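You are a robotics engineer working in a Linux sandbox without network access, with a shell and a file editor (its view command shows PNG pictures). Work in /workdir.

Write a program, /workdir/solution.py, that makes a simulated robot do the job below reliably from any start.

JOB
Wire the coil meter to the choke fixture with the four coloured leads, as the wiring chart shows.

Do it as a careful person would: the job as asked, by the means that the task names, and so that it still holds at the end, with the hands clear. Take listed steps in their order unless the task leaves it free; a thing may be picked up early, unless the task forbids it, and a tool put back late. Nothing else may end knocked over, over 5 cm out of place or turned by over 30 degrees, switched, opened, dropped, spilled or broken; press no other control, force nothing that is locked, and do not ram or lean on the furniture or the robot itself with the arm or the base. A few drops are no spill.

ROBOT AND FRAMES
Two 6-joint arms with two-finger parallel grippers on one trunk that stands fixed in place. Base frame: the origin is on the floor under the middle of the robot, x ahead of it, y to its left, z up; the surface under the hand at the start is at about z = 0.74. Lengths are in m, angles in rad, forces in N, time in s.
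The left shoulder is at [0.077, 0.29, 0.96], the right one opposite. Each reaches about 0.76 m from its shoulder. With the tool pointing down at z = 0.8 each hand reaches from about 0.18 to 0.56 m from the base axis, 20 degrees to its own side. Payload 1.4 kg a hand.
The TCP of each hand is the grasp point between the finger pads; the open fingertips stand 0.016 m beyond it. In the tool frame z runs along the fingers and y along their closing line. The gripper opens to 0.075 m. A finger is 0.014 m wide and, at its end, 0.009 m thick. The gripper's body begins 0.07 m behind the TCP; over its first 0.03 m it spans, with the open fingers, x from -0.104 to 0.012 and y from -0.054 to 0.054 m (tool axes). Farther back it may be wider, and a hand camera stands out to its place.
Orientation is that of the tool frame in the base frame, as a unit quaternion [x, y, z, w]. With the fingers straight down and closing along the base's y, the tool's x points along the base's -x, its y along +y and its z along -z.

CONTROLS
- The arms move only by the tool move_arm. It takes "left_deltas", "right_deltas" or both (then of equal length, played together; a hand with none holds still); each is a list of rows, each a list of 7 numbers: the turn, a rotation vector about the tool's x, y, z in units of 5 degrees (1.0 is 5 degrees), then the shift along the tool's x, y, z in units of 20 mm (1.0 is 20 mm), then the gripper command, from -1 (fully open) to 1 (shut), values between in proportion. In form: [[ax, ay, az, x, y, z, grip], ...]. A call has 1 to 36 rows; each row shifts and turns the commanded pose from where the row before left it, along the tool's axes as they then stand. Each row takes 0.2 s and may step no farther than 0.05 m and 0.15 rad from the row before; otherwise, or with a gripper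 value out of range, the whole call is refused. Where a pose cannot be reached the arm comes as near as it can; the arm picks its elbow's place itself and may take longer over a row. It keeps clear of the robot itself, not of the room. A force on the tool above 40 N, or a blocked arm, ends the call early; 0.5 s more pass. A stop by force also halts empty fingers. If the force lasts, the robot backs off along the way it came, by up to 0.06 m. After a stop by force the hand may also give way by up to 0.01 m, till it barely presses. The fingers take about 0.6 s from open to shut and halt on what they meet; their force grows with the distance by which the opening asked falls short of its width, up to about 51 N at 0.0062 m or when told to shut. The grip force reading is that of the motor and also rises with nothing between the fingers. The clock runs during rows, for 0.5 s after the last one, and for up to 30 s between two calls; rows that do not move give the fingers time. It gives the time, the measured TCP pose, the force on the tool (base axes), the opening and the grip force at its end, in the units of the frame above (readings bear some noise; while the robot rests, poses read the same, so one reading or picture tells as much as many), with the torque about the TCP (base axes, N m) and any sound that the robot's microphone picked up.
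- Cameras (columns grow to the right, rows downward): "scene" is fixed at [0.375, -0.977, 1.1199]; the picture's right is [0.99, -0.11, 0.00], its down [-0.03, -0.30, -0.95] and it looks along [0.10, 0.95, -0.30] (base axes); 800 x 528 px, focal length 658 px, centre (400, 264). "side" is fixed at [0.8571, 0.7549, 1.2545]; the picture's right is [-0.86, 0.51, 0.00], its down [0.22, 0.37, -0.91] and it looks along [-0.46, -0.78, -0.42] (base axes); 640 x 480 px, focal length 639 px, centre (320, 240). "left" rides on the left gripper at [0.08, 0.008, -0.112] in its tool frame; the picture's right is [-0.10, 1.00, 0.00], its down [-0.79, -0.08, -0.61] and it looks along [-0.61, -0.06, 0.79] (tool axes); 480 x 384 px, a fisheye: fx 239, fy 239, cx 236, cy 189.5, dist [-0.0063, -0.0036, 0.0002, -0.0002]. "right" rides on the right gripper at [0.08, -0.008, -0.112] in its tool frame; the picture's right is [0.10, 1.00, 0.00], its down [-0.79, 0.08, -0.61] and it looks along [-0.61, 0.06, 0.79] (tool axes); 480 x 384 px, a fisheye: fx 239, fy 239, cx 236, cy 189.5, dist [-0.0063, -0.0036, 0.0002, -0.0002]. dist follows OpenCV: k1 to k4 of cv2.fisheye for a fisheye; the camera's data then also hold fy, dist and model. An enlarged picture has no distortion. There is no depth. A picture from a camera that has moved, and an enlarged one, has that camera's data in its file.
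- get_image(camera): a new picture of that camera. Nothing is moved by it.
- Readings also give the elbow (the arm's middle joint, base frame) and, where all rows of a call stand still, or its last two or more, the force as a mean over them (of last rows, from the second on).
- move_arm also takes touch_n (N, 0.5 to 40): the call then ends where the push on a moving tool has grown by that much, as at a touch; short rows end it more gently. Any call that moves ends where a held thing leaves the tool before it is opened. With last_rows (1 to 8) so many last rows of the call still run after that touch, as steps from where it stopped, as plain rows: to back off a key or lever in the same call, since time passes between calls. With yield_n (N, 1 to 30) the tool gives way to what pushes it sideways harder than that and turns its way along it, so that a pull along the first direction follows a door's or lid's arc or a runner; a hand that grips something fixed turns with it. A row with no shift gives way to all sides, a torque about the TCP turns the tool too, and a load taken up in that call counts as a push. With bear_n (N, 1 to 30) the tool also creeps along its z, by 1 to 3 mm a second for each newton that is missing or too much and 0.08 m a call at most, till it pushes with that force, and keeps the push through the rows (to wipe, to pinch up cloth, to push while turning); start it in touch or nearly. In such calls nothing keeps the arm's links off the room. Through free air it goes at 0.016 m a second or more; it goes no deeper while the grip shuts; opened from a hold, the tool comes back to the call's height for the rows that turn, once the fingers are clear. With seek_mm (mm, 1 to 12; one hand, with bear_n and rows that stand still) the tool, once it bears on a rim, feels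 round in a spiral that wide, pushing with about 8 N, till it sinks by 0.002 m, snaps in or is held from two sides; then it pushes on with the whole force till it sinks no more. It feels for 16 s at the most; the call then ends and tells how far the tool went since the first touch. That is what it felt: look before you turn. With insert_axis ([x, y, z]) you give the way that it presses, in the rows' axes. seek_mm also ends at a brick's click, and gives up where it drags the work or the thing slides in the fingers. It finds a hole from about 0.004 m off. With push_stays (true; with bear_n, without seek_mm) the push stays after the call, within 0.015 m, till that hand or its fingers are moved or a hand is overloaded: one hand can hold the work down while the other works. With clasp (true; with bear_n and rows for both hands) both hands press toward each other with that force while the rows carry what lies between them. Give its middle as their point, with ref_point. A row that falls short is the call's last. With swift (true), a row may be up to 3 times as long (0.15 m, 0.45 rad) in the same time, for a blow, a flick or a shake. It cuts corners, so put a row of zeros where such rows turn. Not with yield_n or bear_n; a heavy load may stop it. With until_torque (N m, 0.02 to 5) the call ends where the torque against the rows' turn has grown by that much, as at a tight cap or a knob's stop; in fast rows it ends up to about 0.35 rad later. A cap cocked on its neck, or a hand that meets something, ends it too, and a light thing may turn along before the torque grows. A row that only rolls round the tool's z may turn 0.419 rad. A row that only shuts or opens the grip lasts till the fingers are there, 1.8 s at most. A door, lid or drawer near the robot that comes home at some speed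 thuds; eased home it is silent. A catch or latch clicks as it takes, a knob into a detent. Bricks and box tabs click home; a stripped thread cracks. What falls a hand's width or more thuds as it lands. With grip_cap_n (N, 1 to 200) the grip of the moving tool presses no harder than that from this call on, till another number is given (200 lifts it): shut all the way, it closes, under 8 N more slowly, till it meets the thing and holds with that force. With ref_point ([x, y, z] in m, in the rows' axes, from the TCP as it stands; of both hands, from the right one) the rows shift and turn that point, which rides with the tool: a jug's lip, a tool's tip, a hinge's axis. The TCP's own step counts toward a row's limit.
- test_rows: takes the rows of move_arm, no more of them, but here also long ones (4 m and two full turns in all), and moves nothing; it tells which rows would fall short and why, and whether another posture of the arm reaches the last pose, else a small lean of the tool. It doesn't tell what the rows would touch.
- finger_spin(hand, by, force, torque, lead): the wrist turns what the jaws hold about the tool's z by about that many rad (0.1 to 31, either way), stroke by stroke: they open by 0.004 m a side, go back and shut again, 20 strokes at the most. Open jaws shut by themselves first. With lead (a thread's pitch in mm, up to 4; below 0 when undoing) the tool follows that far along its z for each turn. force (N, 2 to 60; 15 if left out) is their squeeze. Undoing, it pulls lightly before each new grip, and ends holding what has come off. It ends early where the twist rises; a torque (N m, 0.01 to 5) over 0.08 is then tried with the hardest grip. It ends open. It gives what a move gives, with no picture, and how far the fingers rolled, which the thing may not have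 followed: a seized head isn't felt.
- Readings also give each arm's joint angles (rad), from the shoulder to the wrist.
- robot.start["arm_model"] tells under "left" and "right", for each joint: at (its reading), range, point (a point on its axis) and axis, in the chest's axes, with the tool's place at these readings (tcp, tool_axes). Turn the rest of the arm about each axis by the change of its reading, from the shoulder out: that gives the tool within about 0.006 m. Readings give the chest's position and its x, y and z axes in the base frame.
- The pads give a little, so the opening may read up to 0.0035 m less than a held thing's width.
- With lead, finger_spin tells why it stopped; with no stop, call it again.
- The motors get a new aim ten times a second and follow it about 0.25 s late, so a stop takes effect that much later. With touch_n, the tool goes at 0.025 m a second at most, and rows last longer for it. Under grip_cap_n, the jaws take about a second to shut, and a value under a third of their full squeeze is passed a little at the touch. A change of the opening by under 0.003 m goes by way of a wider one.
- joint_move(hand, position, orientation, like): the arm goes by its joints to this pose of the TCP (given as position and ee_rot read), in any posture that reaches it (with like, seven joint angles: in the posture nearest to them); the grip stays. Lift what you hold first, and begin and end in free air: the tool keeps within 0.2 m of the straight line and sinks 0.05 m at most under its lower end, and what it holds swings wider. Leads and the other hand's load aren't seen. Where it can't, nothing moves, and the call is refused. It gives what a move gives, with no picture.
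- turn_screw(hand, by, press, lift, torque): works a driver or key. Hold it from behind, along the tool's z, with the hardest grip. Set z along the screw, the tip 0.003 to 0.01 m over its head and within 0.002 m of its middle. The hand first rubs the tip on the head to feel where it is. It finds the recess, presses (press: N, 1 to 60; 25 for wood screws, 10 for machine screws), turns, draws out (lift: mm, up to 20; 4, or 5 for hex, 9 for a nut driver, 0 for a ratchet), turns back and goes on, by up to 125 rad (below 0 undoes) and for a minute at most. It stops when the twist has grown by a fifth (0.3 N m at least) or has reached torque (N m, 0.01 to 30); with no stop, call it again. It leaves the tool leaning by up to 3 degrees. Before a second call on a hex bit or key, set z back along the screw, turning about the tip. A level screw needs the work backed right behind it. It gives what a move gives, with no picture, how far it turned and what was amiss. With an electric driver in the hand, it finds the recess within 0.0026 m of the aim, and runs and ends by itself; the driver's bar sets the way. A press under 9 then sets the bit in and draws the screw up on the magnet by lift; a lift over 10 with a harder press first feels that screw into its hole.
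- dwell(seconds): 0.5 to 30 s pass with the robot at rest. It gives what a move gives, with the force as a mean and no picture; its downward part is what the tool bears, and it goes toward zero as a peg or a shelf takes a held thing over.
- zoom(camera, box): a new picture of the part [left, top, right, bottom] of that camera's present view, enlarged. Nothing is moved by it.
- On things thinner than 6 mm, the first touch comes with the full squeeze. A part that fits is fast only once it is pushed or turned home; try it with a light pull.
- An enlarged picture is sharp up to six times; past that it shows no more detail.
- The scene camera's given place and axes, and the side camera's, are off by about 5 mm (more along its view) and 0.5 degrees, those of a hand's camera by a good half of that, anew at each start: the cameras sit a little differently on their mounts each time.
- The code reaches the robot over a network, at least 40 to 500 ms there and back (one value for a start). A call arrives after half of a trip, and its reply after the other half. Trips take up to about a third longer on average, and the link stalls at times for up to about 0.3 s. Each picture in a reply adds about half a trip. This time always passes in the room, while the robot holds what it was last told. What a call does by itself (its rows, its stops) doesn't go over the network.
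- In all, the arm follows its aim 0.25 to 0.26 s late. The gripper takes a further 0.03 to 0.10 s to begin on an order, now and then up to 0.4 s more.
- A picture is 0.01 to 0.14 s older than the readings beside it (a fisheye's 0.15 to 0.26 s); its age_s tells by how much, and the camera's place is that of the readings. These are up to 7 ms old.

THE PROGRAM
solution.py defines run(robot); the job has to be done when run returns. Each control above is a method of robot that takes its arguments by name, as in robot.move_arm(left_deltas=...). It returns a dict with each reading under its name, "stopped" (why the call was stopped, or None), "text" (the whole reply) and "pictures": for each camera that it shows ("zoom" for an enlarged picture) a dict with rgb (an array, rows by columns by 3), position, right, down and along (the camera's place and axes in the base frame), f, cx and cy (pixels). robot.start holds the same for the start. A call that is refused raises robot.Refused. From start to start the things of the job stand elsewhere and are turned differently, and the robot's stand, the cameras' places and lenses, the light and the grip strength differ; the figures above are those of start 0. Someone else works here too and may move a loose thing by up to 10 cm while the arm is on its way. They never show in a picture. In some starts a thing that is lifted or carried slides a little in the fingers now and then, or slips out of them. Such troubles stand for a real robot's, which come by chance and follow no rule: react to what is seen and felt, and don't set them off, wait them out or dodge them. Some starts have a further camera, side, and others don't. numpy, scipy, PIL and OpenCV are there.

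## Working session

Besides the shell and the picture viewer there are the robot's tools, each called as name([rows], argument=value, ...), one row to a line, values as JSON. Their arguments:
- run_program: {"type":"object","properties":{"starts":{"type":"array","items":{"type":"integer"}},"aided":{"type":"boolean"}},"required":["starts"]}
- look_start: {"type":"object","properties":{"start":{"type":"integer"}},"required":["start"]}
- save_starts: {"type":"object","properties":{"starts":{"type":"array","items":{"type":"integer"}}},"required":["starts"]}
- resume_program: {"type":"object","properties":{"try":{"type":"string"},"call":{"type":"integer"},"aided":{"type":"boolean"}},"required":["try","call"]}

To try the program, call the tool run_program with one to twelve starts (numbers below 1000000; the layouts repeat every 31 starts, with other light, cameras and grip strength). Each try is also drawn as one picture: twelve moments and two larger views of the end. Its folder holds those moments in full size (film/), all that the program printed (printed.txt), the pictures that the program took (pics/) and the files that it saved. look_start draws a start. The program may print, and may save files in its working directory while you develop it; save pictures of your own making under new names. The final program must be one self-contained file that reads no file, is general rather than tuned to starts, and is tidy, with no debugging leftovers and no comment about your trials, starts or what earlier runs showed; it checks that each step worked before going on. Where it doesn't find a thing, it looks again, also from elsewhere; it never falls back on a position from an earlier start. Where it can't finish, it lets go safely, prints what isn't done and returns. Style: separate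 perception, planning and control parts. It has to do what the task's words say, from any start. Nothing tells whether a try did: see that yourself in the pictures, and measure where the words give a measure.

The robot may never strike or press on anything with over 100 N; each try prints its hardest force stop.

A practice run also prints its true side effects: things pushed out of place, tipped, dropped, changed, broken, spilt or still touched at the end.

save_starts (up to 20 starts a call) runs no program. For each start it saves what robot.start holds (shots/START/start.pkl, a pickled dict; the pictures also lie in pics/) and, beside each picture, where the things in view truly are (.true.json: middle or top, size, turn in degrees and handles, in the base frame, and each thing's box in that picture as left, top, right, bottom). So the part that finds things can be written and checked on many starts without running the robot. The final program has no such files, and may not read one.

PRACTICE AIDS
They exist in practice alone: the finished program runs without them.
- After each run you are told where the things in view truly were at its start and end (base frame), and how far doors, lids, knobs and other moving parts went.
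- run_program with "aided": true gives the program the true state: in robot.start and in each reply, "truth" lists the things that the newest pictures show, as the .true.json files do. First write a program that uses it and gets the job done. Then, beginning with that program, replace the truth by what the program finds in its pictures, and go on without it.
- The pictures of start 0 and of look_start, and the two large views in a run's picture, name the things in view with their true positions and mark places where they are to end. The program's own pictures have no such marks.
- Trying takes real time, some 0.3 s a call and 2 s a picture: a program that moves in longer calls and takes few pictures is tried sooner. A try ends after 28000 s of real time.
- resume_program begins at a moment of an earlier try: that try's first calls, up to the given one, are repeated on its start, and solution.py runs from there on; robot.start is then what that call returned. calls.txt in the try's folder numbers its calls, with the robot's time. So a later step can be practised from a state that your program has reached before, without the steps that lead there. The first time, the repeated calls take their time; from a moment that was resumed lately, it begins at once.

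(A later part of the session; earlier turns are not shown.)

```bash
cd /workdir; cat src/p70_cell.py src/p60_hand.py
```

```text
# ======================================================================
# Control: looking and getting about
# ======================================================================

class CannotFinish(Exception):
    """Something that the job needs was not found."""


class Cell:
    """What is known about the bench, and the moves and looks that keep it up to date."""

    def __init__(self, robot):
        self.robot = robot
        self.estimate = Estimate()
        self.hands = [Hand(robot, side, self.estimate) for side in ("left", "right")]
        self.unparked = set(self.hands)
        self.wiring = self.bench = None
        self.lying = {colour: [] for colour in COLOURS}
        self.cables = {colour: np.zeros((0, 3)) for colour in COLOURS}
        self.standing, self.caught = {}, {}

    def socket(self, colour, kind, box=None):
        return (box or self.estimate.box(kind)).apply(socket_place(self.wiring[colour][kind]))

    def mate(self, colour, kind):
        """Where the other end of a lead is plugged in, if it is."""
        other = next(other for other in KINDS if other is not kind)
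        return self.socket(colour, other) if (colour, other) in self.standing else None

    def room(self, colour=None, kind=None):
        """The obstacles, less the cable of a lead in work and its plug on a box."""
        return Room({kind: self.estimate.box(kind) for kind in self.estimate.found},
                    [upright_plug(self.socket(*end), 0, 0) for end in self.standing if end != (colour, kind)],
                    [track.pose for tracks in self.lying.values() for track in tracks],
                    np.vstack([points for other, points in self.cables.items() if other != colour]))

    def box_near(self, point):
        return min(KINDS, key=lambda kind: np.linalg.norm(self.estimate.box(kind).p - point))

    def other(self, hand):
        return next(other for other in self.hands if other is not hand)

    def hands_near(self, point):
        return sorted(self.hands, key=lambda hand: np.linalg.norm(hand.chain.points[0] - point))

    def way(self, hand, goal, *onward, height=0.03):
        """A hand's path over all that is in the way to a pose, and on through others."""
        far = np.linalg.norm((goal.p - hand.pose.p)[:2]) > 0.16
        path = hand.route(self.room(), hand.pose, goal, max(hand.opening, hand.width),
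                          BENCH + max(height, 0.15 * far))
        return path + [q for a, b in itertools.pairwise([goal, *onward]) for q in hand.line(a, b)]

    def make_way(self, hand):
        for other in self.unparked - {hand}:
            self.park(other)
        self.unparked.add(hand)

    def cross(self, hand, goal):
        self.unparked.add(hand)
        if hand.follow(self.way(hand, goal), clear=True):
            return True
        if "other arm" in hand.reply["text"]:
            hand.glide(hand.pose.shifted([0, 0.06 * hand.sign, 0.03]))
        return hand.follow(self.way(hand, goal), clear=True)

    def travel(self, hand, goal):
        """Bring an empty hand to a pose, with the other hand parked."""
        self.make_way(hand)
        return self.cross(hand, goal)

    def carry(self, hand, goal, *onward, height=0.03):
        self.make_way(hand)
        return hand.carry(self.way(hand, goal, *onward, height=height))

    def park(self, hand):
        shoulder = hand.chain.points[0]
        outward = hand.sign * np.radians(50)
        place = shoulder * [1, 1, 0] + 0.26 * bearing(outward) + (BENCH + 0.25) * UP
        self.cross(hand, Pose(place, tool_axes(outward, 0.15)))
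        self.unparked.discard(hand)

    def go_to_see(self, hand, target, distance, **wishes):
        pose = hand.viewpoint(self.room(), np.array(target), distance, **wishes)
        note("go_to_see", hand.side, target, pose and pose.p)  # DEV
        return pose is not None and self.travel(hand, pose)

    def take_in(self, hand, kind, sighting):
        """Learn from a sighting of a box; gives that box's pose as seen, or None."""
        if sighting is None or sighting.met < 100:
            note("no sighting", kind.name, sighting and sighting.met)  # DEV
            return None
        seen = hand.pose.inverse() @ sighting.pose
        if not self.estimate.observe(hand.side, hand.chain, hand.reading, kind,
                                     sighting._replace(pose=seen)):
            return None
        return hand.pose @ seen

    def measure(self, hand, kind):
        """Measure a box from where a hand is; if it is not where expected, search the view."""
        def closely(guess):
            view = hand.look(guess.p, 0.25)
            return self.take_in(hand, kind, measure_box(view, kind, guess, 0.04)) is not None

        if kind in self.estimate.found and closely(self.estimate.box(kind)):
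            return True
        rough = find_box(hand.look(), kind)
        return rough is not None and closely(rough.pose)

    def locate_box(self, kind, hands):
        """Look for a box, where it was last seen first and then all over the bench."""
        places = [self.estimate.box(kind).p] if kind in self.estimate.found else []
        places += [(x, y, kind.top) for x in (0.45, 0.55, 0.35) for y in (0, 0.2, -0.2)]
        for place, hand in itertools.product(places, hands):
            if self.go_to_see(hand, place, 0.28, tilts=(25, 35, 15)) and self.measure(hand, kind):
                return
        raise CannotFinish(f"the {kind.name} was not found")

    def view_of_box(self, hand, kind, point, span, by_labels):
        """A close view round a point, and a box's pose as that view shows it (or None)."""
        view, box = hand.look(point, span), self.estimate.box(kind)
        sighting = (measure_box(view, kind, box, 0.03) if by_labels
                    else fit_box(view, kind, align_box(view, kind, box, 0.01)))
        box = self.take_in(hand, kind, sighting)
        return view.placed(hand.pose @ hand.mount), box

    def hold_down(self, hand, kind):
        """Press a box onto the bench with shut fingers; gives the place where the hand rests."""
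        def steadying():
            return steadying_pose(hand, self.room(), self.estimate.box(kind), self.other(hand).pose)

        tool = steadying()
        if tool and self.cross(hand, tool.shifted(0.08 * UP)) and self.measure(hand, kind):
            tool, hand.opening = steadying() or tool, 0
            hand.glide(tool.shifted(0.015 * UP))
            hand.touch_down(tool)
            hand.press(hand.pose.apply([0, 0, FINGERTIP]), [(0, STEADYING_FORCE)])
            note("HOLD", hand.side, tool.p, hand.pose.p, hand.force, hands_apart(tool, self.other(hand).pose))  # DEV
        return hand.pose.p

    def locate_camera(self, hand):
        place = locate_camera(hand.look(hand.pose.p, 0.16).placed(hand.mount), hand.width)
        note("camera", hand.side, hand.mount.p * 1e3, place is not None and place * 1e3)  # DEV
        if place is not None:
            hand.mount.p = place
        return place is not None

    def chart_views(self):
        """Pictures that may show the chart: from the fixed cameras, then from the hands."""
        def with_closer(camera, view):
            yield view
            extent = chart_extent(view)
            if extent is not None:
                yield View(enlarged(self.robot, camera, view, *extent)).placed(view.pose)

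        for camera in ("scene", "side"):
            if camera in self.robot.start["pictures"]:
                yield from with_closer(camera, View(self.robot.start["pictures"][camera]))
        behind = self.estimate.box(FIXTURE).p * [0, 1, 0] + [self.estimate.box(METER).p[0] + 0.27, 0, 0]
        for aside, distance in itertools.product((-0.08, 0.12, -0.28, 0.32), (0.48, 0.56)):
            target = behind + [0, aside, BENCH + 0.12]
            hand = self.hands_near(target)[0]
            if self.go_to_see(hand, target, distance, tilts=(52, 45, 60)):
                yield from with_closer(hand.side, hand.look())

    def loose_count(self, colour):
        return sum((colour, kind) not in self.standing for kind in KINDS)

    def remember(self, colour, tracks):
        """Put plugs just seen in the place of those known before."""
        others = [old for old in self.lying[colour]
                  if all(np.linalg.norm(old.pose.p - new.pose.p) > 0.02 for new in tracks)]
        self.lying[colour] = (tracks + others)[:self.loose_count(colour)]

    def forget(self, colour, track):
        self.lying[colour] = [other for other in self.lying[colour]
                              if np.linalg.norm(other.pose.p - track.pose.p) > 0.01]

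    def plug_places(self, view, colour):
        """Where a wide view may show loose plugs of a lead."""
        room, eye = self.room(), view.pose.p
        plugged = [self.socket(*end) + up * UP for end in self.standing if end[0] == colour
                   for up in (0.005, 0.02, 0.035)]
        places = [room.resting_place(eye, ray) for ray in thick_spots(view, colour)
                  if all(np.linalg.norm(np.cross(ray, point - eye)) > 0.011 for point in plugged)]
        return [place for place in places if place is not None]

    def notice_leads(self, view):
        """Bring what is known of all loose plugs and cables up to date with a wide view."""
        for colour in COLOURS:
            old = self.cables[colour]
            self.cables[colour] = np.vstack([old[~view.shows(view.project(old))], cable_points(view, colour)])
            places = self.plug_places(view, colour) if self.loose_count(colour) else []
            found = distinct(plug_near(view, colour, place, 0.002, 0.02, 0.8) for place in places)
            self.remember(colour, found)
            note("noticed", colour, [(t.pose.p, heading(t.pose.R[:, 2]) * 57.3) for t in found]) if found else 0  # DEV

    def caught_at(self, colour, hand):
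        """Where a lead runs under or onto a box, nearest to its outer front corner; None if it lies free."""
        plugs, room = [track.pose.p for track in self.lying[colour]], self.room()
        runs = cable_runs(self.cables[colour], plugs) if len(plugs) == 2 else []
        gaps = [room.distances(run + 0.01 * UP, room.boxes) for run in runs]
        ends = [run[gap.argmin()] for run, gap in zip(runs, gaps)]
        if runs and min(map(np.min, gaps)) < (0.01 if len(runs) == 2 else -0.005):
            corner = self.estimate.box(self.box_near(ends[0])).apply([BOX_FRONT, hand.sign * BOX_HALF, 0])
            return min(ends, key=lambda end: np.linalg.norm(end - corner))
        return None

    def side_places(self):
        """Where to look for leads: beside and between the boxes, nearer and farther."""
        middle = np.mean([self.estimate.box(kind).p for kind in KINDS], axis=0) * [1, 1, 0]
        return [middle + [x, y, BENCH] for x in (-0.08, -0.17, 0.03) for y in (0.38, -0.38, 0)]

    def locate_plugs(self, colour):
        """The loose plugs of a lead, looked for where last seen first and then all over."""
        known, found = [track.pose.p for track in self.lying[colour]], []
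        around = sorted(self.side_places(), key=lambda place: sum(np.linalg.norm(place - p) for p in known))
        for count, place in enumerate(known + around, -len(known)):
            if len(found) >= self.loose_count(colour) or (found and count >= 2):
                break
            distance = 0.22 if count < 0 else 0.33
            hand = next((h for h in self.hands_near(place) if self.go_to_see(h, place, distance)), None)
            if hand:
                view = hand.look()
                self.notice_leads(view)
                found = self.measure_plugs(hand, colour, self.plug_places(view, colour), found)
                self.remember(colour, found)
        return found

    def measure_plugs(self, hand, colour, places, tracks):
        """Some plugs, and those that closer pictures show at some places or right beside them."""
        def beside_first():
            return [track.pose.apply([0, aside, 0]) for track in tracks[:1] for aside in (-0.016, 0.016)]

        view = None
        for place in places[:4]:
            if len(tracks) < self.loose_count(colour):
                if view is None or not view.shows(view.project(place), 70):
                    view = hand.look(place, 0.15)
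                tracks = distinct([*tracks, plug_near(view, colour, place, 0.003, 0.12, 0.8)
                                   or plug_near(view, colour, place, 0.02, 0.6, 0.65)])
        for place in beside_first() if view and len(tracks) < self.loose_count(colour) else ():
            tracks = distinct([*tracks, plug_near(view, colour, place, 0.003, 0.12, 0.65)])
        return tracks[:self.loose_count(colour)]

    def inspect(self, kind):
        """Look at the plugs on a box, from several sides if need be, and note how each sits."""
        gaps = {colour: np.inf for colour in COLOURS if (colour, kind) in self.standing}
        for swing, hand in itertools.product((0, 0.45, -0.45), self.hands_near(self.estimate.box(kind).p)):
            middle = self.estimate.box(kind).p + 0.012 * UP
            doubtful = [colour for colour, gap in gaps.items() if gap > SEATED_GAP]
            if doubtful and self.go_to_see(hand, middle, 0.3, tilts=(42, 35, 50), swing=swing):
                view, box = self.view_of_box(hand, kind, middle, 0.23, True)
                if box is None:
                    self.measure(hand, kind)
                for colour in doubtful if box else ():
                    gap = standing_gap(view, colour, self.socket(colour, kind, box))
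                    note("CHECK", colour, kind.name, gap and gap * 1e3, truth(colour))  # DEV
                    if gap is not None:
                        gaps[colour] = min(gaps[colour], gap)
        for colour, gap in gaps.items():
            self.standing[colour, kind] = gap
            if np.isinf(gap):
                del self.standing[colour, kind]

    def survey(self):
        """Find the boxes, calibrate both hands on them, read the chart and find the leads."""
        for hand, kind in zip(self.hands, KINDS):
            self.locate_camera(hand)
            self.measure(hand, kind)
        for kind in KINDS:
            if kind not in self.estimate.found:
                self.locate_box(kind, self.hands)
        mat = [self.estimate.box(kind).p[None] for kind in KINDS]
        for hand, place, kinds in zip(self.hands, self.side_places(), (KINDS[::-1], KINDS)):
            for kind in kinds:
                if self.go_to_see(hand, self.estimate.box(kind).p, 0.24, tilts=(30, 40, 20)):
                    self.measure(hand, kind)
            farther = place + [0.14, -0.06 * hand.sign, 0]
            for target, distance, tilts in ((place, 0.34, (10, 20, 30)), (farther, 0.4, (28, 35, 20))):
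                if self.go_to_see(hand, target, distance, tilts=tilts):
                    view = hand.look()
                    self.notice_leads(view)
                    mat.append(mat_points(view))
            for colour in COLOURS:
                point = self.caught_at(colour, hand)
                if point is not None and self.hands_near(self.lying[colour][0].pose.p)[0] is hand:
                    self.caught[colour] = point
        low, high = np.percentile(np.vstack(mat), [1, 99], axis=0)
        self.bench = Bench(low[0] + 0.005, low[1] + 0.08, high[1] - 0.08)
        note("caught", self.caught, np.array(self.bench) - self.estimate.box(METER).p[[0, 1, 1]])  # DEV
        self.wiring = next(filter(None, map(read_chart, self.chart_views())), None)
        if self.wiring is None:
            raise CannotFinish("the wiring chart could not be read")
        note("wiring", {c: [k.sockets[i] for k, i in e.items()] for c, e in self.wiring.items()})  # DEV


# ======================================================================
# Control: one hand
# ======================================================================

class Hand(Arm):
    """An arm with its gripper and camera; it makes up for the sag and friction of its joints."""

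    PLAY = 1e-3 * np.array([2, 3, 3, 4, 3, 3])
    WIDE, FREE_STRAIN, SNAG_STRAIN = 0.075, 0.015, 0.024

    def __init__(self, robot, side, estimate):
        start = robot.start
        chest = Pose(start["chest position"], nearest_rotation(np.transpose(start["chest axes"])))
        super().__init__(side, Chain(start["arm_model"][side], chest), estimate)
        self.robot = robot
        self.read(start)
        estimate.add_arm(side, self.chain, self.reading)
        self.aim, self.sag, self.free_sag, self.sense = self.reading, *np.zeros((3, 6))
        self.opening, self.snagged, self.unsure = self.WIDE, False, False
        self.lens = View(start["pictures"][side])
        self.mount = self.pose.inverse() @ self.lens.pose

    def read(self, reply):
        axes, self.reply = Rotation.from_quat(reply[self.side + "_ee_rot"]).as_matrix(), reply
        self.reading = self.chain.angles(Pose(reply[self.side + "_position"], axes))
        self.width = reply[self.side + "_grip_width"]
        self.force = np.array(reply[self.side + "_force"])

    @property
    def angles(self):
        return self.reading + self.offsets

    @property
    def pose(self):
        return self.chain.pose(self.angles)

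    @property
    def holds_plug(self):
        return self.opening == 0 and self.width > 1.3 * PLUG_RADIUS

    @property
    def fingers(self):
        return Fingers(self.pose, self.width)

    @property
    def lag(self):
        """How far each joint falls short of its command, beyond its known sag and play."""
        return self.aim - self.reading - self.PLAY * self.sense - self.sag

    @property
    def strain(self):
        """How far something holds the hand back from where it was sent."""
        return float(np.linalg.norm(self.chain.jacobian(self.angles, self.pose.p)[:3] @ self.lag))

    def look(self, point=None, span=None):
        """A picture from this hand, or an enlarged one of the span around a point."""
        self.lens.pose = self.pose @ self.mount
        if point is None:
            picture = self.robot.get_image(camera=self.side)["pictures"][self.side]
        else:
            picture = enlarged(self.robot, self.side, self.lens, self.lens.project(point),
                               span * self.lens.scale_at(point))
        view = View(picture)
        view.pose = self.lens.pose
        record(self, view)  # DEV
        return view

    def rows(self, aims, pace):
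        """Rows that lead the commanded pose through these joint angles, easing in and out."""
        way = [self.aim]
        for aim in aims:
            way += list(np.linspace(way[-1], aim, 2 + int(np.abs(aim - way[-1]).max() / 0.1))[1:])
        poses = [self.chain.pose(q) for q in way]
        effort = np.cumsum([0] + [max(np.divide(a.gap(b), (0.04, 0.12))) / pace + 1e-6
                                  for a, b in itertools.pairwise(poses)])
        steps = np.array([0.35])
        while steps.sum() < effort[-1]:
            ramp = 0.35 * np.arange(1, len(steps) + 2)
            steps = np.minimum(np.minimum(ramp, ramp[::-1]), 1)
        marks = np.cumsum(steps) / steps.sum() * effort[-1]
        stations = np.transpose([np.interp(marks, effort, joint) for joint in np.transpose(way)])
        poses = [poses[0]] + [self.chain.pose(q) for q in stations]
        return [self.row(a.inverse() @ b) for a, b in itertools.pairwise(poses)]

    def row(self, step=Pose(np.zeros(3))):
        return [*map(float, np.degrees(rotation_vector(step.R)) / 5), *map(float, step.p / 0.02),
                float(1 - 2 * self.opening / self.WIDE)]

    def play(self, rows):
        """Play rows; False if they were cut short, which also resets the commanded pose."""
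        for first in range(0, len(rows), 36):
            reply = self.robot.move_arm(**{self.side + "_deltas": rows[first:first + 36]})
            self.read(reply)
            note("play", self.side, len(rows), self.pose.p, "strain", self.strain * 1e3, "F", reply[self.side + "_force"], "w", self.width, odd(reply))  # DEV
            if reply["stopped"] or "out of reach" in reply["text"]:
                self.aim, self.sag, self.unsure = self.reading + self.free_sag, self.free_sag, True
                return False
        return True

    def aims(self, path):
        """What to command for a path of true joint angles."""
        aims = []
        for before, q in itertools.pairwise([self.angles, *path]):
            self.sense = np.where(np.abs(q - before) > 0.0012, np.sign(q - before), self.sense)
            aims.append(q - self.offsets + self.sag + self.PLAY * self.sense)
        return aims

    def send(self, *legs, pace=1.0):
        """Play lists of commanded joint angles, with a short rest after each."""
        rows = []
        for leg in legs:
            leg = np.clip(leg, self.chain.limits[:, 0] + 0.005, self.chain.limits[:, 1] - 0.005)
            rows += self.rows(leg, pace) + [self.row()]
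            self.aim = leg[-1]
        return self.play(rows)

    def follow(self, path, pace=1.0, clear=False):
        """Move, and learn from it how far the joints sag here; clear says that the end is in free air.

        After a stop it is not known what the arm was last told, so that is learnt instead.
        """
        arrived, free = self.send(self.aims(path), pace=pace), self.strain < self.FREE_STRAIN
        if arrived and self.unsure:
            self.aim, self.unsure = self.aim - self.lag, not clear
        elif arrived and clear:
            self.sag = self.free_sag = self.sag + self.lag
        elif free:
            self.sag = self.sag + self.lag
        return arrived and free

    def stages(self, path, length):
        """A path cut into pieces over which the hand moves by about this length."""
        way = [q for a, b in itertools.pairwise([self.angles, *path])
               for q in np.linspace(a, b, 2 + int(np.abs(b - a).max() / 0.04))[1:]]
        places = np.array([self.pose.p] + [self.chain.pose(q).p for q in way])
        covered = np.cumsum(np.linalg.norm(np.diff(places, axis=0), axis=1))
        count = 1 + int(covered[-1] / length)
        ends = np.searchsorted(covered, covered[-1] * np.arange(1, count) / count)
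        return [list(piece) for piece in np.split(np.array(way), ends) if len(piece)]

    def carry(self, path, held_back=None, stride=0.075):
        """Follow a path with a lead in short stages; if it holds the hand back, go back again."""
        held_back = held_back or (lambda: self.strain > self.SNAG_STRAIN)
        done, stages, self.snagged = [self.angles], self.stages(path, stride), False
        gripped = self.width
        for stage in stages:
            arrived = self.send(self.aims(stage))
            note("TUG", self.strain * 1e3, self.pose.p, self.force, self.width * 1e3) if stride < 0.07 else 0  # DEV
            if self.width < 0.7 * gripped:
                return False
            done += stage
            landed = stage is stages[-1] and self.force[2] > 1
            if not arrived or (held_back() and not landed):
                self.snagged = arrived
                note("SNAG", self.strain * 1e3, self.pose.p)  # DEV
                for back in self.stages(done[-2::-1], 0.1):
                    if not self.send(self.aims(back)) or self.force[2] > 6:
                        break
                return False
        if self.strain < self.FREE_STRAIN:
            self.sag = self.sag + self.lag
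        return True

    def glide(self, *goals, pace=0.6):
        """Move in straight lines through some poses."""
        return self.follow([q for a, b in itertools.pairwise([self.pose, *goals])
                            for q in self.line(a, b)], pace)

    def settle(self, goal):
        """Move to a pose just below, with each joint coming to rest from its usual side."""
        q = self.nearest(goal)
        sense = np.where(self.chain.jacobian(q, goal.p)[2] < 0.01, 1, -1)
        aims = self.aims([*self.line(self.pose, self.chain.pose(q - 0.008 * sense)), q])
        if self.send(aims[:-1], aims[-1:], pace=0.6) and self.strain < self.FREE_STRAIN:
            self.sag = self.sag + self.lag

    def touch_down(self, goal):
        """Lower the hand a little past a pose, and on until it rests lightly on something."""
        for depth in (0.002, 0.006, 0.01):
            self.send(self.aims(self.line(self.pose, goal.shifted(-depth * UP))), pace=0.3)
            if self.pose.p[2] > goal.p[2] - depth + 0.001 and self.force[2] > 1.5:
                return True
        return False

    def press(self, point, stages, rest=None):
        """Push a point down in stages of (depth, force); ease off at the depth rest, if given."""
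        poses = [self.pose.shifted(-depth * UP) for depth, _ in stages]
        path = [self.nearest(pose, 0) for pose in poses]
        pushing = [aim + loaded(self, q, point - depth * UP, -force * UP)
                   for aim, q, (depth, force) in zip(self.aims(path), path, stages)]
        eased = [] if rest is None else [self.aims([self.nearest(self.pose.shifted(-rest * UP), 0)])]
        return self.send(pushing, pushing[-1:], *eased, pace=0.25)

    def set_opening(self, opening):
        self.opening = opening
        self.play([self.row()])

    def ease(self, opening):
        """Stop bearing on what the hand rests on, and then move the fingers."""
        rows = self.rows([self.reading + self.sag], 1)
        self.aim, self.opening = self.reading + self.sag, opening
        if not self.play(rows + [self.row()]):
            self.set_opening(opening)


def enlarged(robot, camera, lens, middle, size):
    """The picture of a square of a camera's view, kept within that view."""
    size = int(np.clip(size, 80, min(lens.size) - 2))
    left, top = (int(v) for v in np.clip(middle - size / 2, 0, lens.size - size))
    return robot.zoom(camera=camera, box=[left, top, left + size, top + size])["pictures"]["zoom"]
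```

```bash
cd /workdir; cat src/p55_grips.py src/p50_room.py
```

```text
# ======================================================================
# Planning: taking, turning over and plugging in
# ======================================================================
# A lying plug is taken with the fingers leaning towards its pin, so that a quarter turn of the
# wrist stands it upright. That grip pushes it in until it stands by itself; a steeper grip then
# presses it home. A plug that cannot be taken that way is first moved to where it can.

TIP_MARGIN = 0.0013
FIRST_STOP, SEATED_GAP = 0.004, 0.0018
STAND_FORCE, HOME_FORCE, UNPLUG_FORCE, STEADYING_FORCE, MOST_PULL = 5.5, 18.0, 11.0, 8.0, 16.0
CAGE_OPENING, PASSING_OPENING = 0.016, 0.026
JOINT_STIFFNESS = np.array([80.0, 80.0, 80.0, 10.0, 10.0, 10.0])

# aside is how far the middle of the fingers is beside the plug, to take in a second one.
Grip = namedtuple("Grip", "tilt reversed aside", defaults=(False, 0.0))
PLUGGING_GRIP = Grip(np.radians(-32))
MOVING_GRIPS = [Grip(np.radians(tilt), reverse) for reverse in (False, True)
                for tilt in (0, 12, -12, 24, 34)]
Bench = namedtuple("Bench", "front right left")

# What bears on where a loose plug is laid: its socket, the socket that has the lead's other end
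# (or None), the points of its cable, the poses that have not helped so far, and the bench.
Errand = namedtuple("Errand", "socket mate cable used bench")

# An arm takes a tracked plug with a grip. If spot is given it lays the plug there, and either
# changes to the plugging grip (regrip) or leaves it to be taken anew. With a length it takes
# the cable instead, that far behind the plug.
Pick = namedtuple("Pick", "arm track grip spot regrip length", defaults=(0.0,))


def grip_pose(plug, grip, lift=0.0):
    """The tool's pose on a lying plug, with the fingertips by lift above what it lies on."""
    axes = tool_axes(heading(plug.R[:, 2]) + (0 if grip.reversed else np.pi), grip.tilt)
    height = lift + TIP_MARGIN + FINGER_HALF * abs(np.sin(grip.tilt))
    return Pose(plug.apply([height - PLUG_RADIUS, grip.aside, 0]) - FINGERTIP * axes[:, 2], axes)


def held_pose(grip):
    """Where a plug sits in the hand with a grip."""
    plug = lying_plug(np.zeros(3), 0)
    return grip_pose(plug, grip).inverse() @ plug


def loaded(arm, q, point, force):
    """How much farther the soft joints have to be sent to push with a force at a point."""
    return arm.chain.jacobian(q, point)[:3].T @ force / JOINT_STIFFNESS


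def can_press(arm, room, tool, socket, force):
    """Whether the arm reaches a pose, and the farther pose that makes it push, with room to spare."""
    if not arm.reaches(tool) or room.clearance(tool, PASSING_OPENING) < 0.002:
        return False
    q = arm.chain.angles(tool)
    farther = arm.chain.pose(q + loaded(arm, q, socket, -force * UP))
    return arm.reaches(farther, 0.02) and room.clearance(farther, 0.013, [Room.TRUNK]) > 0.008


def homing_pose(arm, room, socket, azimuth):
    """The steepest grip on a standing plug that can press it home."""
    for tilt in np.radians([20, 26, 32, 38, 44]):
        axes = tool_axes(azimuth, tilt)
        tool = Pose(socket + (FIRST_STOP + PLUG_HALF - 0.001) * UP - FINGERTIP * axes[:, 2], axes)
        if can_press(arm, room, tool, socket, HOME_FORCE):
            return tool
    return None


def plugging_azimuth(arm, room, box, socket, held=held_pose(PLUGGING_GRIP)):
    """The direction from which an arm best brings a plug to a socket; None if it cannot."""
    square, outward = heading(box.R[:, 0]), arm.outward(socket)
    for azimuth in sorted(square + np.radians(np.arange(-50, 51, 5)),
                          key=lambda a: (a - square) ** 2 + 0.6 * (a - outward) ** 2):
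        tool = upright_plug(socket, azimuth, FIRST_STOP) @ held.inverse()
        if (can_press(arm, room, tool, socket, STAND_FORCE)
                and arm.reaches(tool.shifted(0.04 * UP)) and homing_pose(arm, room, socket, azimuth)):
            return azimuth
    return None


def can_take(arm, room, plug, grip, slack=0.0):
    """Whether an arm can set its fingers round a plug; slack is room to spare."""
    tool, more = grip_pose(plug, grip, 0.008), 2 * abs(grip.aside)
    others = [block for block in room.lying if all(
        np.linalg.norm(block.pose.p - plug.apply([0, y, 0])) > 0.01 + more for y in (0, 2 * grip.aside))]
    return (all(arm.reaches(tool.shifted(up * UP), 0.03 + 5 * slack) for up in (-0.008, 0.02))
            and room.clearance(tool, 0.024 + more, [room.TRUNK, room.back, *room.boxes, *room.standing])
            > 0.003 + slack
            and (not others or room.clearance(grip_pose(plug, grip), 0.018 + more, others) > 0.5 * slack))


def taking_pose(arm, room, track, grip, slack, most_skew=0.3):
    """A plug's pose, turned as little as lets an arm take it (the fingers square it up); or None."""
    skews = sorted(0.07 * np.arange(-7, 8), key=abs)
    poses = (lying_plug(track.pose.p, heading(track.pose.R[:, 2]) + skew)
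             for skew in skews if abs(skew) <= most_skew)
    return next((plug for plug in poses if can_take(arm, room, plug, grip, slack)), None)


def in_the_open(arms, room, track):
    """Whether a plug lies on the bench where some arm could take it, but for other plugs."""
    room = copy.copy(room)
    room.lying = []
    return track.pose.p[2] < BENCH + 0.02 and any(
        taking_pose(arm, room, track, grip, 0.003) for grip in [*MOVING_GRIPS, PLUGGING_GRIP] for arm in arms)


def laying_spots(room, errand, plug, margin=0.03):
    """Free places on the bench for a plug: those clear of cables first, and the nearest first.

    The cable is springy, so the plug should keep its heading or else point away from it.
    """
    def turns_from(direction):
        return np.arccos(np.clip(np.sum(pins * unit(direction * [1, 1, 0]), axis=1), -1, 1))

    bench = errand.bench
    others = [block for block in room.lying if np.linalg.norm(block.pose.p - plug.p) > 0.01]
    x, y, turn = (v.ravel() for v in np.meshgrid(np.arange(bench.front + 0.01 + margin, 0.48, 0.015),
                                                 np.arange(bench.right, bench.left, 0.03),
                                                 np.radians(np.arange(-75, 76, 15))))
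    places = np.column_stack([x, y, np.full(len(x), BENCH + PLUG_RADIUS)])
    pins = -np.column_stack([np.cos(turn), np.sin(turn), 0 * turn])
    free = np.all([room.distances(places + along * pins, others + room.boxes) > margin
                   for along in (0.025, -0.015)], axis=0)
    if errand.mate is not None:
        free &= np.linalg.norm(places - errand.mate, axis=1) < 0.36
    for used in errand.used:
        free &= (np.linalg.norm(places - used.p, axis=1) > 0.055) | (turns_from(used.R[:, 2]) > 0.6)
    cable = np.vstack([plug.apply([0, 0, -0.1]), errand.cable[np.linalg.norm(errand.cable - plug.p, axis=1) < 0.2]])
    costs = (np.linalg.norm(places - plug.p, axis=1) + 0.4 * np.linalg.norm(places - errand.socket, axis=1)
             + 0.05 * np.abs(turn) + 0.07 * turns_from(plug.R[:, 2]) + 0.06 * turns_from(places - cable.mean(axis=0)))
    crossed = []
    for k in np.flatnonzero(free)[np.argsort(costs[free])]:
        spot = lying_plug(places[k], np.pi + turn[k])
        if room.cables_at(spot, 0.035, 0.04, 0.025):
            crossed.append(spot)
        else:
            yield spot
    yield from crossed


def possible_picks(arms, pluggers, room, errand, tracks):
    """Ways to get one of some plugs ready for a socket, the most direct first."""
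    tracks = sorted(tracks, key=lambda track: np.linalg.norm(track.pose.p - errand.socket))
    for track, arm in itertools.product(tracks, pluggers):
        plug = taking_pose(arm, room, track, PLUGGING_GRIP, 0.003)
        if plug and plug.p[2] < BENCH + 0.015 and not room.cables_at(plug, 0.012, 0.03, 0.018):
            yield Pick(arm, track, PLUGGING_GRIP, None, False)
    for regrip, track in itertools.product((True, False), tracks):
        plug = levelled(track.pose)
        holds = [(arm, grip) for grip in MOVING_GRIPS for arm in (pluggers if regrip else arms)
                 if not (regrip and grip.reversed) and taking_pose(arm, room, track, grip, 0.002)]
        for spot in laying_spots(room, errand, plug):
            if not holds:
                break
            takers = [arm for arm in pluggers
                      if can_take(arm, room, spot, PLUGGING_GRIP, 0.006 if regrip else 0.015)]
            for arm, grip in list(holds):
                if (arm in takers if regrip else takers) and can_take(arm, room, spot, grip, 0.005):
                    holds.remove((arm, grip))
                    yield Pick(arm, track, grip, spot, regrip)


def run_in(arm, room, tool, direction):
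    """Poses by which a hand sinks to a pose along a direction, so that a cable trails behind."""
    for run in (0.09, 0.06, 0.03, 0):
        way = [tool.shifted(up * UP - share * run * direction)
               for share, up in ((1, 0.045), (0.5, 0.018), (0, 0.008))]
        if all(arm.reaches(pose, 0.02) and room.clearance(pose, 0.013) > 0.008 for pose in way[:2]):
            break
    return way


def steadying_pose(arm, room, box, other):
    """A pose with the shut fingertips on a box's front, far to this arm's side and clear of the other hand."""
    for aside, tilt, share in itertools.product((0.085, 0.054, 0.018), np.radians([25, 35, 45]), (1, 0.6)):
        point = box.apply([0.8 * LABEL_X, arm.sign * aside, 0])
        axes = tool_axes(share * arm.outward(point), tilt)
        tool = Pose(point + FINGER_HALF * np.sin(tilt) * UP - FINGERTIP * axes[:, 2], axes)
        if can_press(arm, room, tool.shifted(0.005 * UP), point, STEADYING_FORCE) and hands_apart(tool, other) > 0.045:
            return tool
    return None


def side_spot(arm, room, errand, grip):
    """A spot well beside the boxes, on an arm's side, at which to lay a whole lead out; or None."""
    edge = max(arm.sign * block.pose.p[1] for block in room.boxes) + BOX_HALF
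    aim = lying_plug([0.36, arm.sign * (edge + 0.28), BENCH], np.pi)
    spots = laying_spots(room, errand._replace(socket=aim.p, cable=np.zeros((0, 3)), used=[]), aim)
    return next((spot for spot in itertools.islice(spots, 1500)
                 if all(can_take(arm, room, spot, each, 0.01) for each in (grip, PLUGGING_GRIP))), None)


def hoisting_picks(arms, room, errand, tracks):
    """Ways to take a lead by one of some plugs in order to hoist it."""
    grips = sorted(MOVING_GRIPS, key=lambda grip: (grip.reversed, abs(grip.tilt - 0.33)))
    for arm, track, grip in itertools.product(arms, tracks, grips):
        spot = taking_pose(arm, room, track, grip, 0.003) and side_spot(arm, room, errand, grip)
        if spot:
            yield Pick(arm, track, grip, spot, False)


def hoisting_path(arm, start, anchor, mate, onward):
    """Joint angles that raise a lead over the anchor, where it leaves a box, and lay it out again.

    Pulled straight up, the lead takes the box's weight off itself and does not drag it along.
    The wrist rolls so that the pull cannot swivel the plug in the fingers.
    """
    offset = (anchor - start.p) * [1, 1, 0]
    places = [anchor - 0.025 * unit(offset) + rise * UP for rise in (0.14, 0.25, 0.35, 0.45, 0.6)]
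    places += [np.array([x, onward[-1].p[1] - inside * arm.sign, BENCH + rise])
               for x, inside, rise in ((0.37, 0.08, 0.6), (0.5, 0.05, 0.25))]
    poses = [start, start.shifted(0.3 * offset + 0.07 * UP)]
    for place in places:
        roll = rotation(arm.sign * min(5 * (place[2] - BENCH - 0.14), 1.5) * UP)
        leans = (Pose(place, tool_axes(arm.outward(place), tilt) @ roll) for tilt in np.arange(0.4, 1.9, 0.1))
        if mate is None or np.linalg.norm(place - mate) < 0.47:
            poses += itertools.islice(filter(arm.reaches, leans), 1)
    return [q for a, b in itertools.pairwise([*poses, *onward]) for q in arm.line(a, b)]


def spreading_picks(arms, room, tracks):
    """Ways to take a plug together with another that lies too close beside it."""
    for track, other in itertools.product(tracks, room.lying):
        _, aside, along = levelled(track.pose).local(other.pose.p)
        if 0.007 < abs(aside) < 0.026 and abs(along) < 0.025:
            for tilt, arm in itertools.product(np.radians([0, 12, -12, 24, 34]), arms):
                if taking_pose(arm, room, track, Grip(tilt, False, aside / 2), 0.002):
                    yield Pick(arm, track, Grip(tilt, False, aside / 2), None, False)


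def dragging_picks(arms, room, errand, holds):
    """Ways to take a lead by its cable and lay its plug in the open."""
    for (hold, length), arm, grip in itertools.product(holds, arms, MOVING_GRIPS):
        if can_take(arm, room, hold, grip, 0.004) and not room.cables_at(hold, 0.015, 0.015, 0.018):
            places = (spot.shifted(-length * spot.R[:, 2])
                      for spot in itertools.islice(laying_spots(room, errand, hold, 0.06), 600))
            place = next((place for place in places if can_take(arm, room, place, grip, 0.01)), None)
            if place:
                yield Pick(arm, expected(hold, [0] * 3, [0, 0]), grip, place, False, length)


def squared(held):
    """A plug's pose in the hand once the closing fingers have squared it up between them."""
    pin = unit(held.R[:, 2] * [1, 0, 1])
    return Pose(held.p * [1, 0, 1], turn_onto(held.R[:, 2], pin) @ held.R)


# ======================================================================
# Planning: room for the hands
# ======================================================================

Block = namedtuple("Block", "pose low high")


def tool_axes(azimuth, tilt):
    """Fingers down and leaning by tilt towards the azimuth, with the camera behind them."""
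    return rotation(azimuth * UP) @ rotation([0, -tilt, 0]) @ np.diag([-1.0, 1.0, -1.0])


def hand_shape(opening):
    """Balls that fill out a hand: x, y, z in the tool frame, and radius."""
    balls = []
    for z, rear in np.linspace((FINGERTIP, -FINGER_HALF), (-0.054, -0.095), 11):
        half = finger_profile(z)[0] / 2
        balls += [(x, side * (opening / 2 + half), z - half / 2, half) for side in (-1, 1)
                  for x in np.linspace(rear + half, FINGER_HALF, 2 + int(-rear / 0.012))]
    balls += [(x, y, -0.085, 0.022) for x in np.linspace(-0.09, 0, 4)
              for y in np.linspace(-0.04, 0.04, 4)]
    balls += [(-0.044, 0, z, 0.04) for z in (-0.12, -0.15, -0.18)]
    balls += [(x, 0, -0.134, 0.016) for x in (0.02, 0.045, 0.07)] + [(0.096, 0, -0.131, 0.024)]
    return np.array(balls)


def hands_apart(tool, other):
    """The gap between two hands."""
    balls = hand_shape(0.03)
    gaps = np.linalg.norm(tool.apply(balls[:, :3])[:, None] - other.apply(balls[:, :3]), axis=2)
    return float(np.min(gaps - balls[:, 3] - balls[:, 3:]))


class Room:
    """What the hands have to keep clear of: trunk, bench, boxes, plugs and the bench's back."""

    TRUNK = Block(Pose(np.zeros(3)), (-1, -0.42, 0), (0.148, 0.42, 0.9))
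    TABLE = Block(Pose(np.zeros(3)), (-1, -2, 0), (2, 2, BENCH - 0.006))
    UNEXPLORED = Block(Pose(np.zeros(3)), (0.3, -2, 0), (2, 2, BENCH + 0.11))

    def __init__(self, boxes, standing=(), lying=(), cables=()):
        self.boxes = [Block(pose, low, high) for kind, pose in boxes.items() for low, high in
                      (((BOX_FRONT, -BOX_HALF, BENCH - kind.top), (BOX_BACK, BOX_HALF, 0)),
                       *kind.parts)]
        back = boxes[METER].p[0] + BOX_BACK + 0.025 if METER in boxes else 0.55
        self.back = Block(Pose([back, 0, BENCH], rotation([0, 0.45, 0])), (0, -2, -1), (1, 2, 1))
        size = np.array([PLUG_RADIUS, PLUG_RADIUS, PLUG_HALF])
        self.standing = [Block(pose, -size - 0.015 * UP, size) for pose in standing]
        self.lying = [Block(pose, -size, size) for pose in lying]
        self.cables = np.reshape(cables, (-1, 3))
        self.blocks = [self.TRUNK, self.TABLE, self.back, *self.boxes, *self.standing]
        if len(boxes) < len(KINDS):
            self.blocks.append(self.UNEXPLORED)

    @staticmethod
    def distances(points, blocks):
        """From each point to the nearest block; negative inside one."""
        nearest = np.full(len(points), np.inf)
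        for pose, low, high in blocks:
            local = pose.local(points)
            out = np.maximum(low - local, local - high)
            nearest = np.minimum(nearest, np.linalg.norm(np.maximum(out, 0), axis=1)
                                 + np.minimum(out.max(axis=1), 0))
        return nearest

    def clearance(self, tool, opening, blocks=None):
        """How far a hand is from touching anything."""
        balls = hand_shape(round(opening, 3))
        return float(np.min(self.distances(tool.apply(balls[:, :3]), self.blocks if blocks is None else blocks)
                            - balls[:, 3]))

    def in_sight(self, eye, point, margin=0.0):
        line = np.linspace(point, point + 0.2 * unit(eye - point), 60)
        return self.distances(line, [self.back, *self.boxes, *self.standing]).min() > margin

    def resting_place(self, eye, ray):
        """Where a plug seen along a ray would lie; None if that is no place for a loose plug."""
        line = np.linspace(eye, eye + ray * (BENCH + PLUG_RADIUS - eye[2]) / ray[2], 200)
        on_box = np.flatnonzero(self.distances(line - PLUG_RADIUS * UP, self.boxes) < 0)
        line = line[:on_box[0] + 1] if len(on_box) else line
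        return line[-1] if self.distances(line, [self.TRUNK, self.back]).min() > 0 else None

    def cables_at(self, plug, before, behind, beside):
        """Whether a cable lies within a rectangle around a lying plug."""
        _, y, z = plug.local(self.cables).T
        return bool(np.any((np.abs(y) < beside) & (z < before) & (z > -behind)))


class Arm:
    """An arm as the planner sees it, in true joint angles."""

    ELBOW = (0.5, 2.95)

    def __init__(self, side, chain, estimate):
        self.side, self.chain, self.estimate = side, chain, estimate
        self.sign = np.sign(chain.points[0, 1])

    @property
    def offsets(self):
        return self.estimate.offsets(self.side)

    def limits(self, margin):
        low = self.chain.limits[:, 0] + np.maximum(self.offsets, 0)
        high = self.chain.limits[:, 1] + np.minimum(self.offsets, 0)
        low[2], high[2] = self.ELBOW
        return low + margin, high - margin

    def nearest(self, pose, margin=0.03):
        return np.clip(self.chain.angles(pose), *self.limits(margin))

    def reaches(self, pose, margin=0.05):
        q, (low, high) = self.chain.angles(pose), self.limits(margin)
        return bool(np.all((low <= q) & (q <= high)))

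    def outward(self, point):
        """The heading from the shoulder to a point."""
        return heading(point - self.chain.points[0])

    def line(self, start, goal):
        """Joint angles along the straight way between two poses."""
        distance, angle = start.gap(goal)
        count = 1 + int(max(distance / 0.03, angle / 0.12))
        return [self.nearest(start.towards(goal, (k + 1) / count)) for k in range(count)]

    def raised(self, pose, opening, floor):
        """Joint angles above a pose with all of the hand over a floor, and leaning less."""
        balls = hand_shape(round(opening, 3))
        lean, q = pose.R[:, 2], self.nearest(pose)
        tilt = angle_between(lean, -UP)
        eased = pose.turned(rotation(unit(np.cross(lean, -UP)) * max(tilt - 0.6, 0)), pose.p)
        for _ in range(4):
            short = floor - np.min(self.chain.pose(q).apply(balls[:, :3])[:, 2] - balls[:, 3])
            if short > 0.004:
                eased = eased.shifted(short * UP)
                q = self.nearest(eased)
        return q

    def route(self, room, start, goal, opening, lowest):
        """Joint angles that lead over everything, and at least as high as lowest, to the goal."""
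        best, widest = None, -np.inf
        for floor in np.arange(lowest, BENCH + 0.24, 0.03):
            up, down = (self.raised(pose, opening, floor) for pose in (start, goal))
            count = 2 + int(np.abs(down - up).max() / 0.08)
            margin = min(room.clearance(self.chain.pose(q), opening)
                         for q in np.linspace(up, down, count))
            if margin > widest:
                best, widest = (up, down), margin
            if margin > 0.03:
                break
        up, down = best
        return [*self.line(start, self.chain.pose(up)), down, *self.line(self.chain.pose(down), goal)]

    def viewpoint(self, room, target, distance, tilts=(10, 20, 30, 0, 40), swing=0.0):
        """A pose from which the hand's camera sees a target clear of the fingers."""
        sight, camera = unit(np.array([-0.3, 0, 0.95])), np.array([0.08, 0, -0.112])
        for back in (0, -0.04, 0.04, 0.08):
            for tilt in np.radians(tilts):
                for share in (0.5, 0, 1):
                    axes = tool_axes(share * self.outward(target) + swing, tilt)
                    pose = Pose(target - axes @ (camera + (distance + back) * sight), axes)
                    if self.reaches(pose) and room.clearance(pose, 0.075) > 0.03:
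                        return pose
        return None

    def watching_poses(self, room, socket, azimuth):
        """Poses, high on this arm's side, from which to watch the other hand at a socket."""
        camera = np.array([0.08, 0, -0.112])
        for askew, distance in itertools.product((15, 30, 0, -15, 42, -30), (0.4, 0.46, 0.52)):
            facing = azimuth - self.sign * np.radians(90 - askew)
            eye = socket - distance * bearing(facing) + 0.26 * UP
            if not all(room.in_sight(eye, socket + up * UP, 0.005) for up in (0.015, 0.03)):
                continue
            poses = (Pose(eye - axes @ camera, axes) for axes in (
                tool_axes(facing + self.sign * ahead, tilt) for ahead in (0.5, 0.25, 0) for tilt in (0.7, 0.85)))
            yield from itertools.islice((pose for pose in poses if self.reaches(pose)
                                         and room.clearance(pose, 0.075) > 0.05), 1)
```

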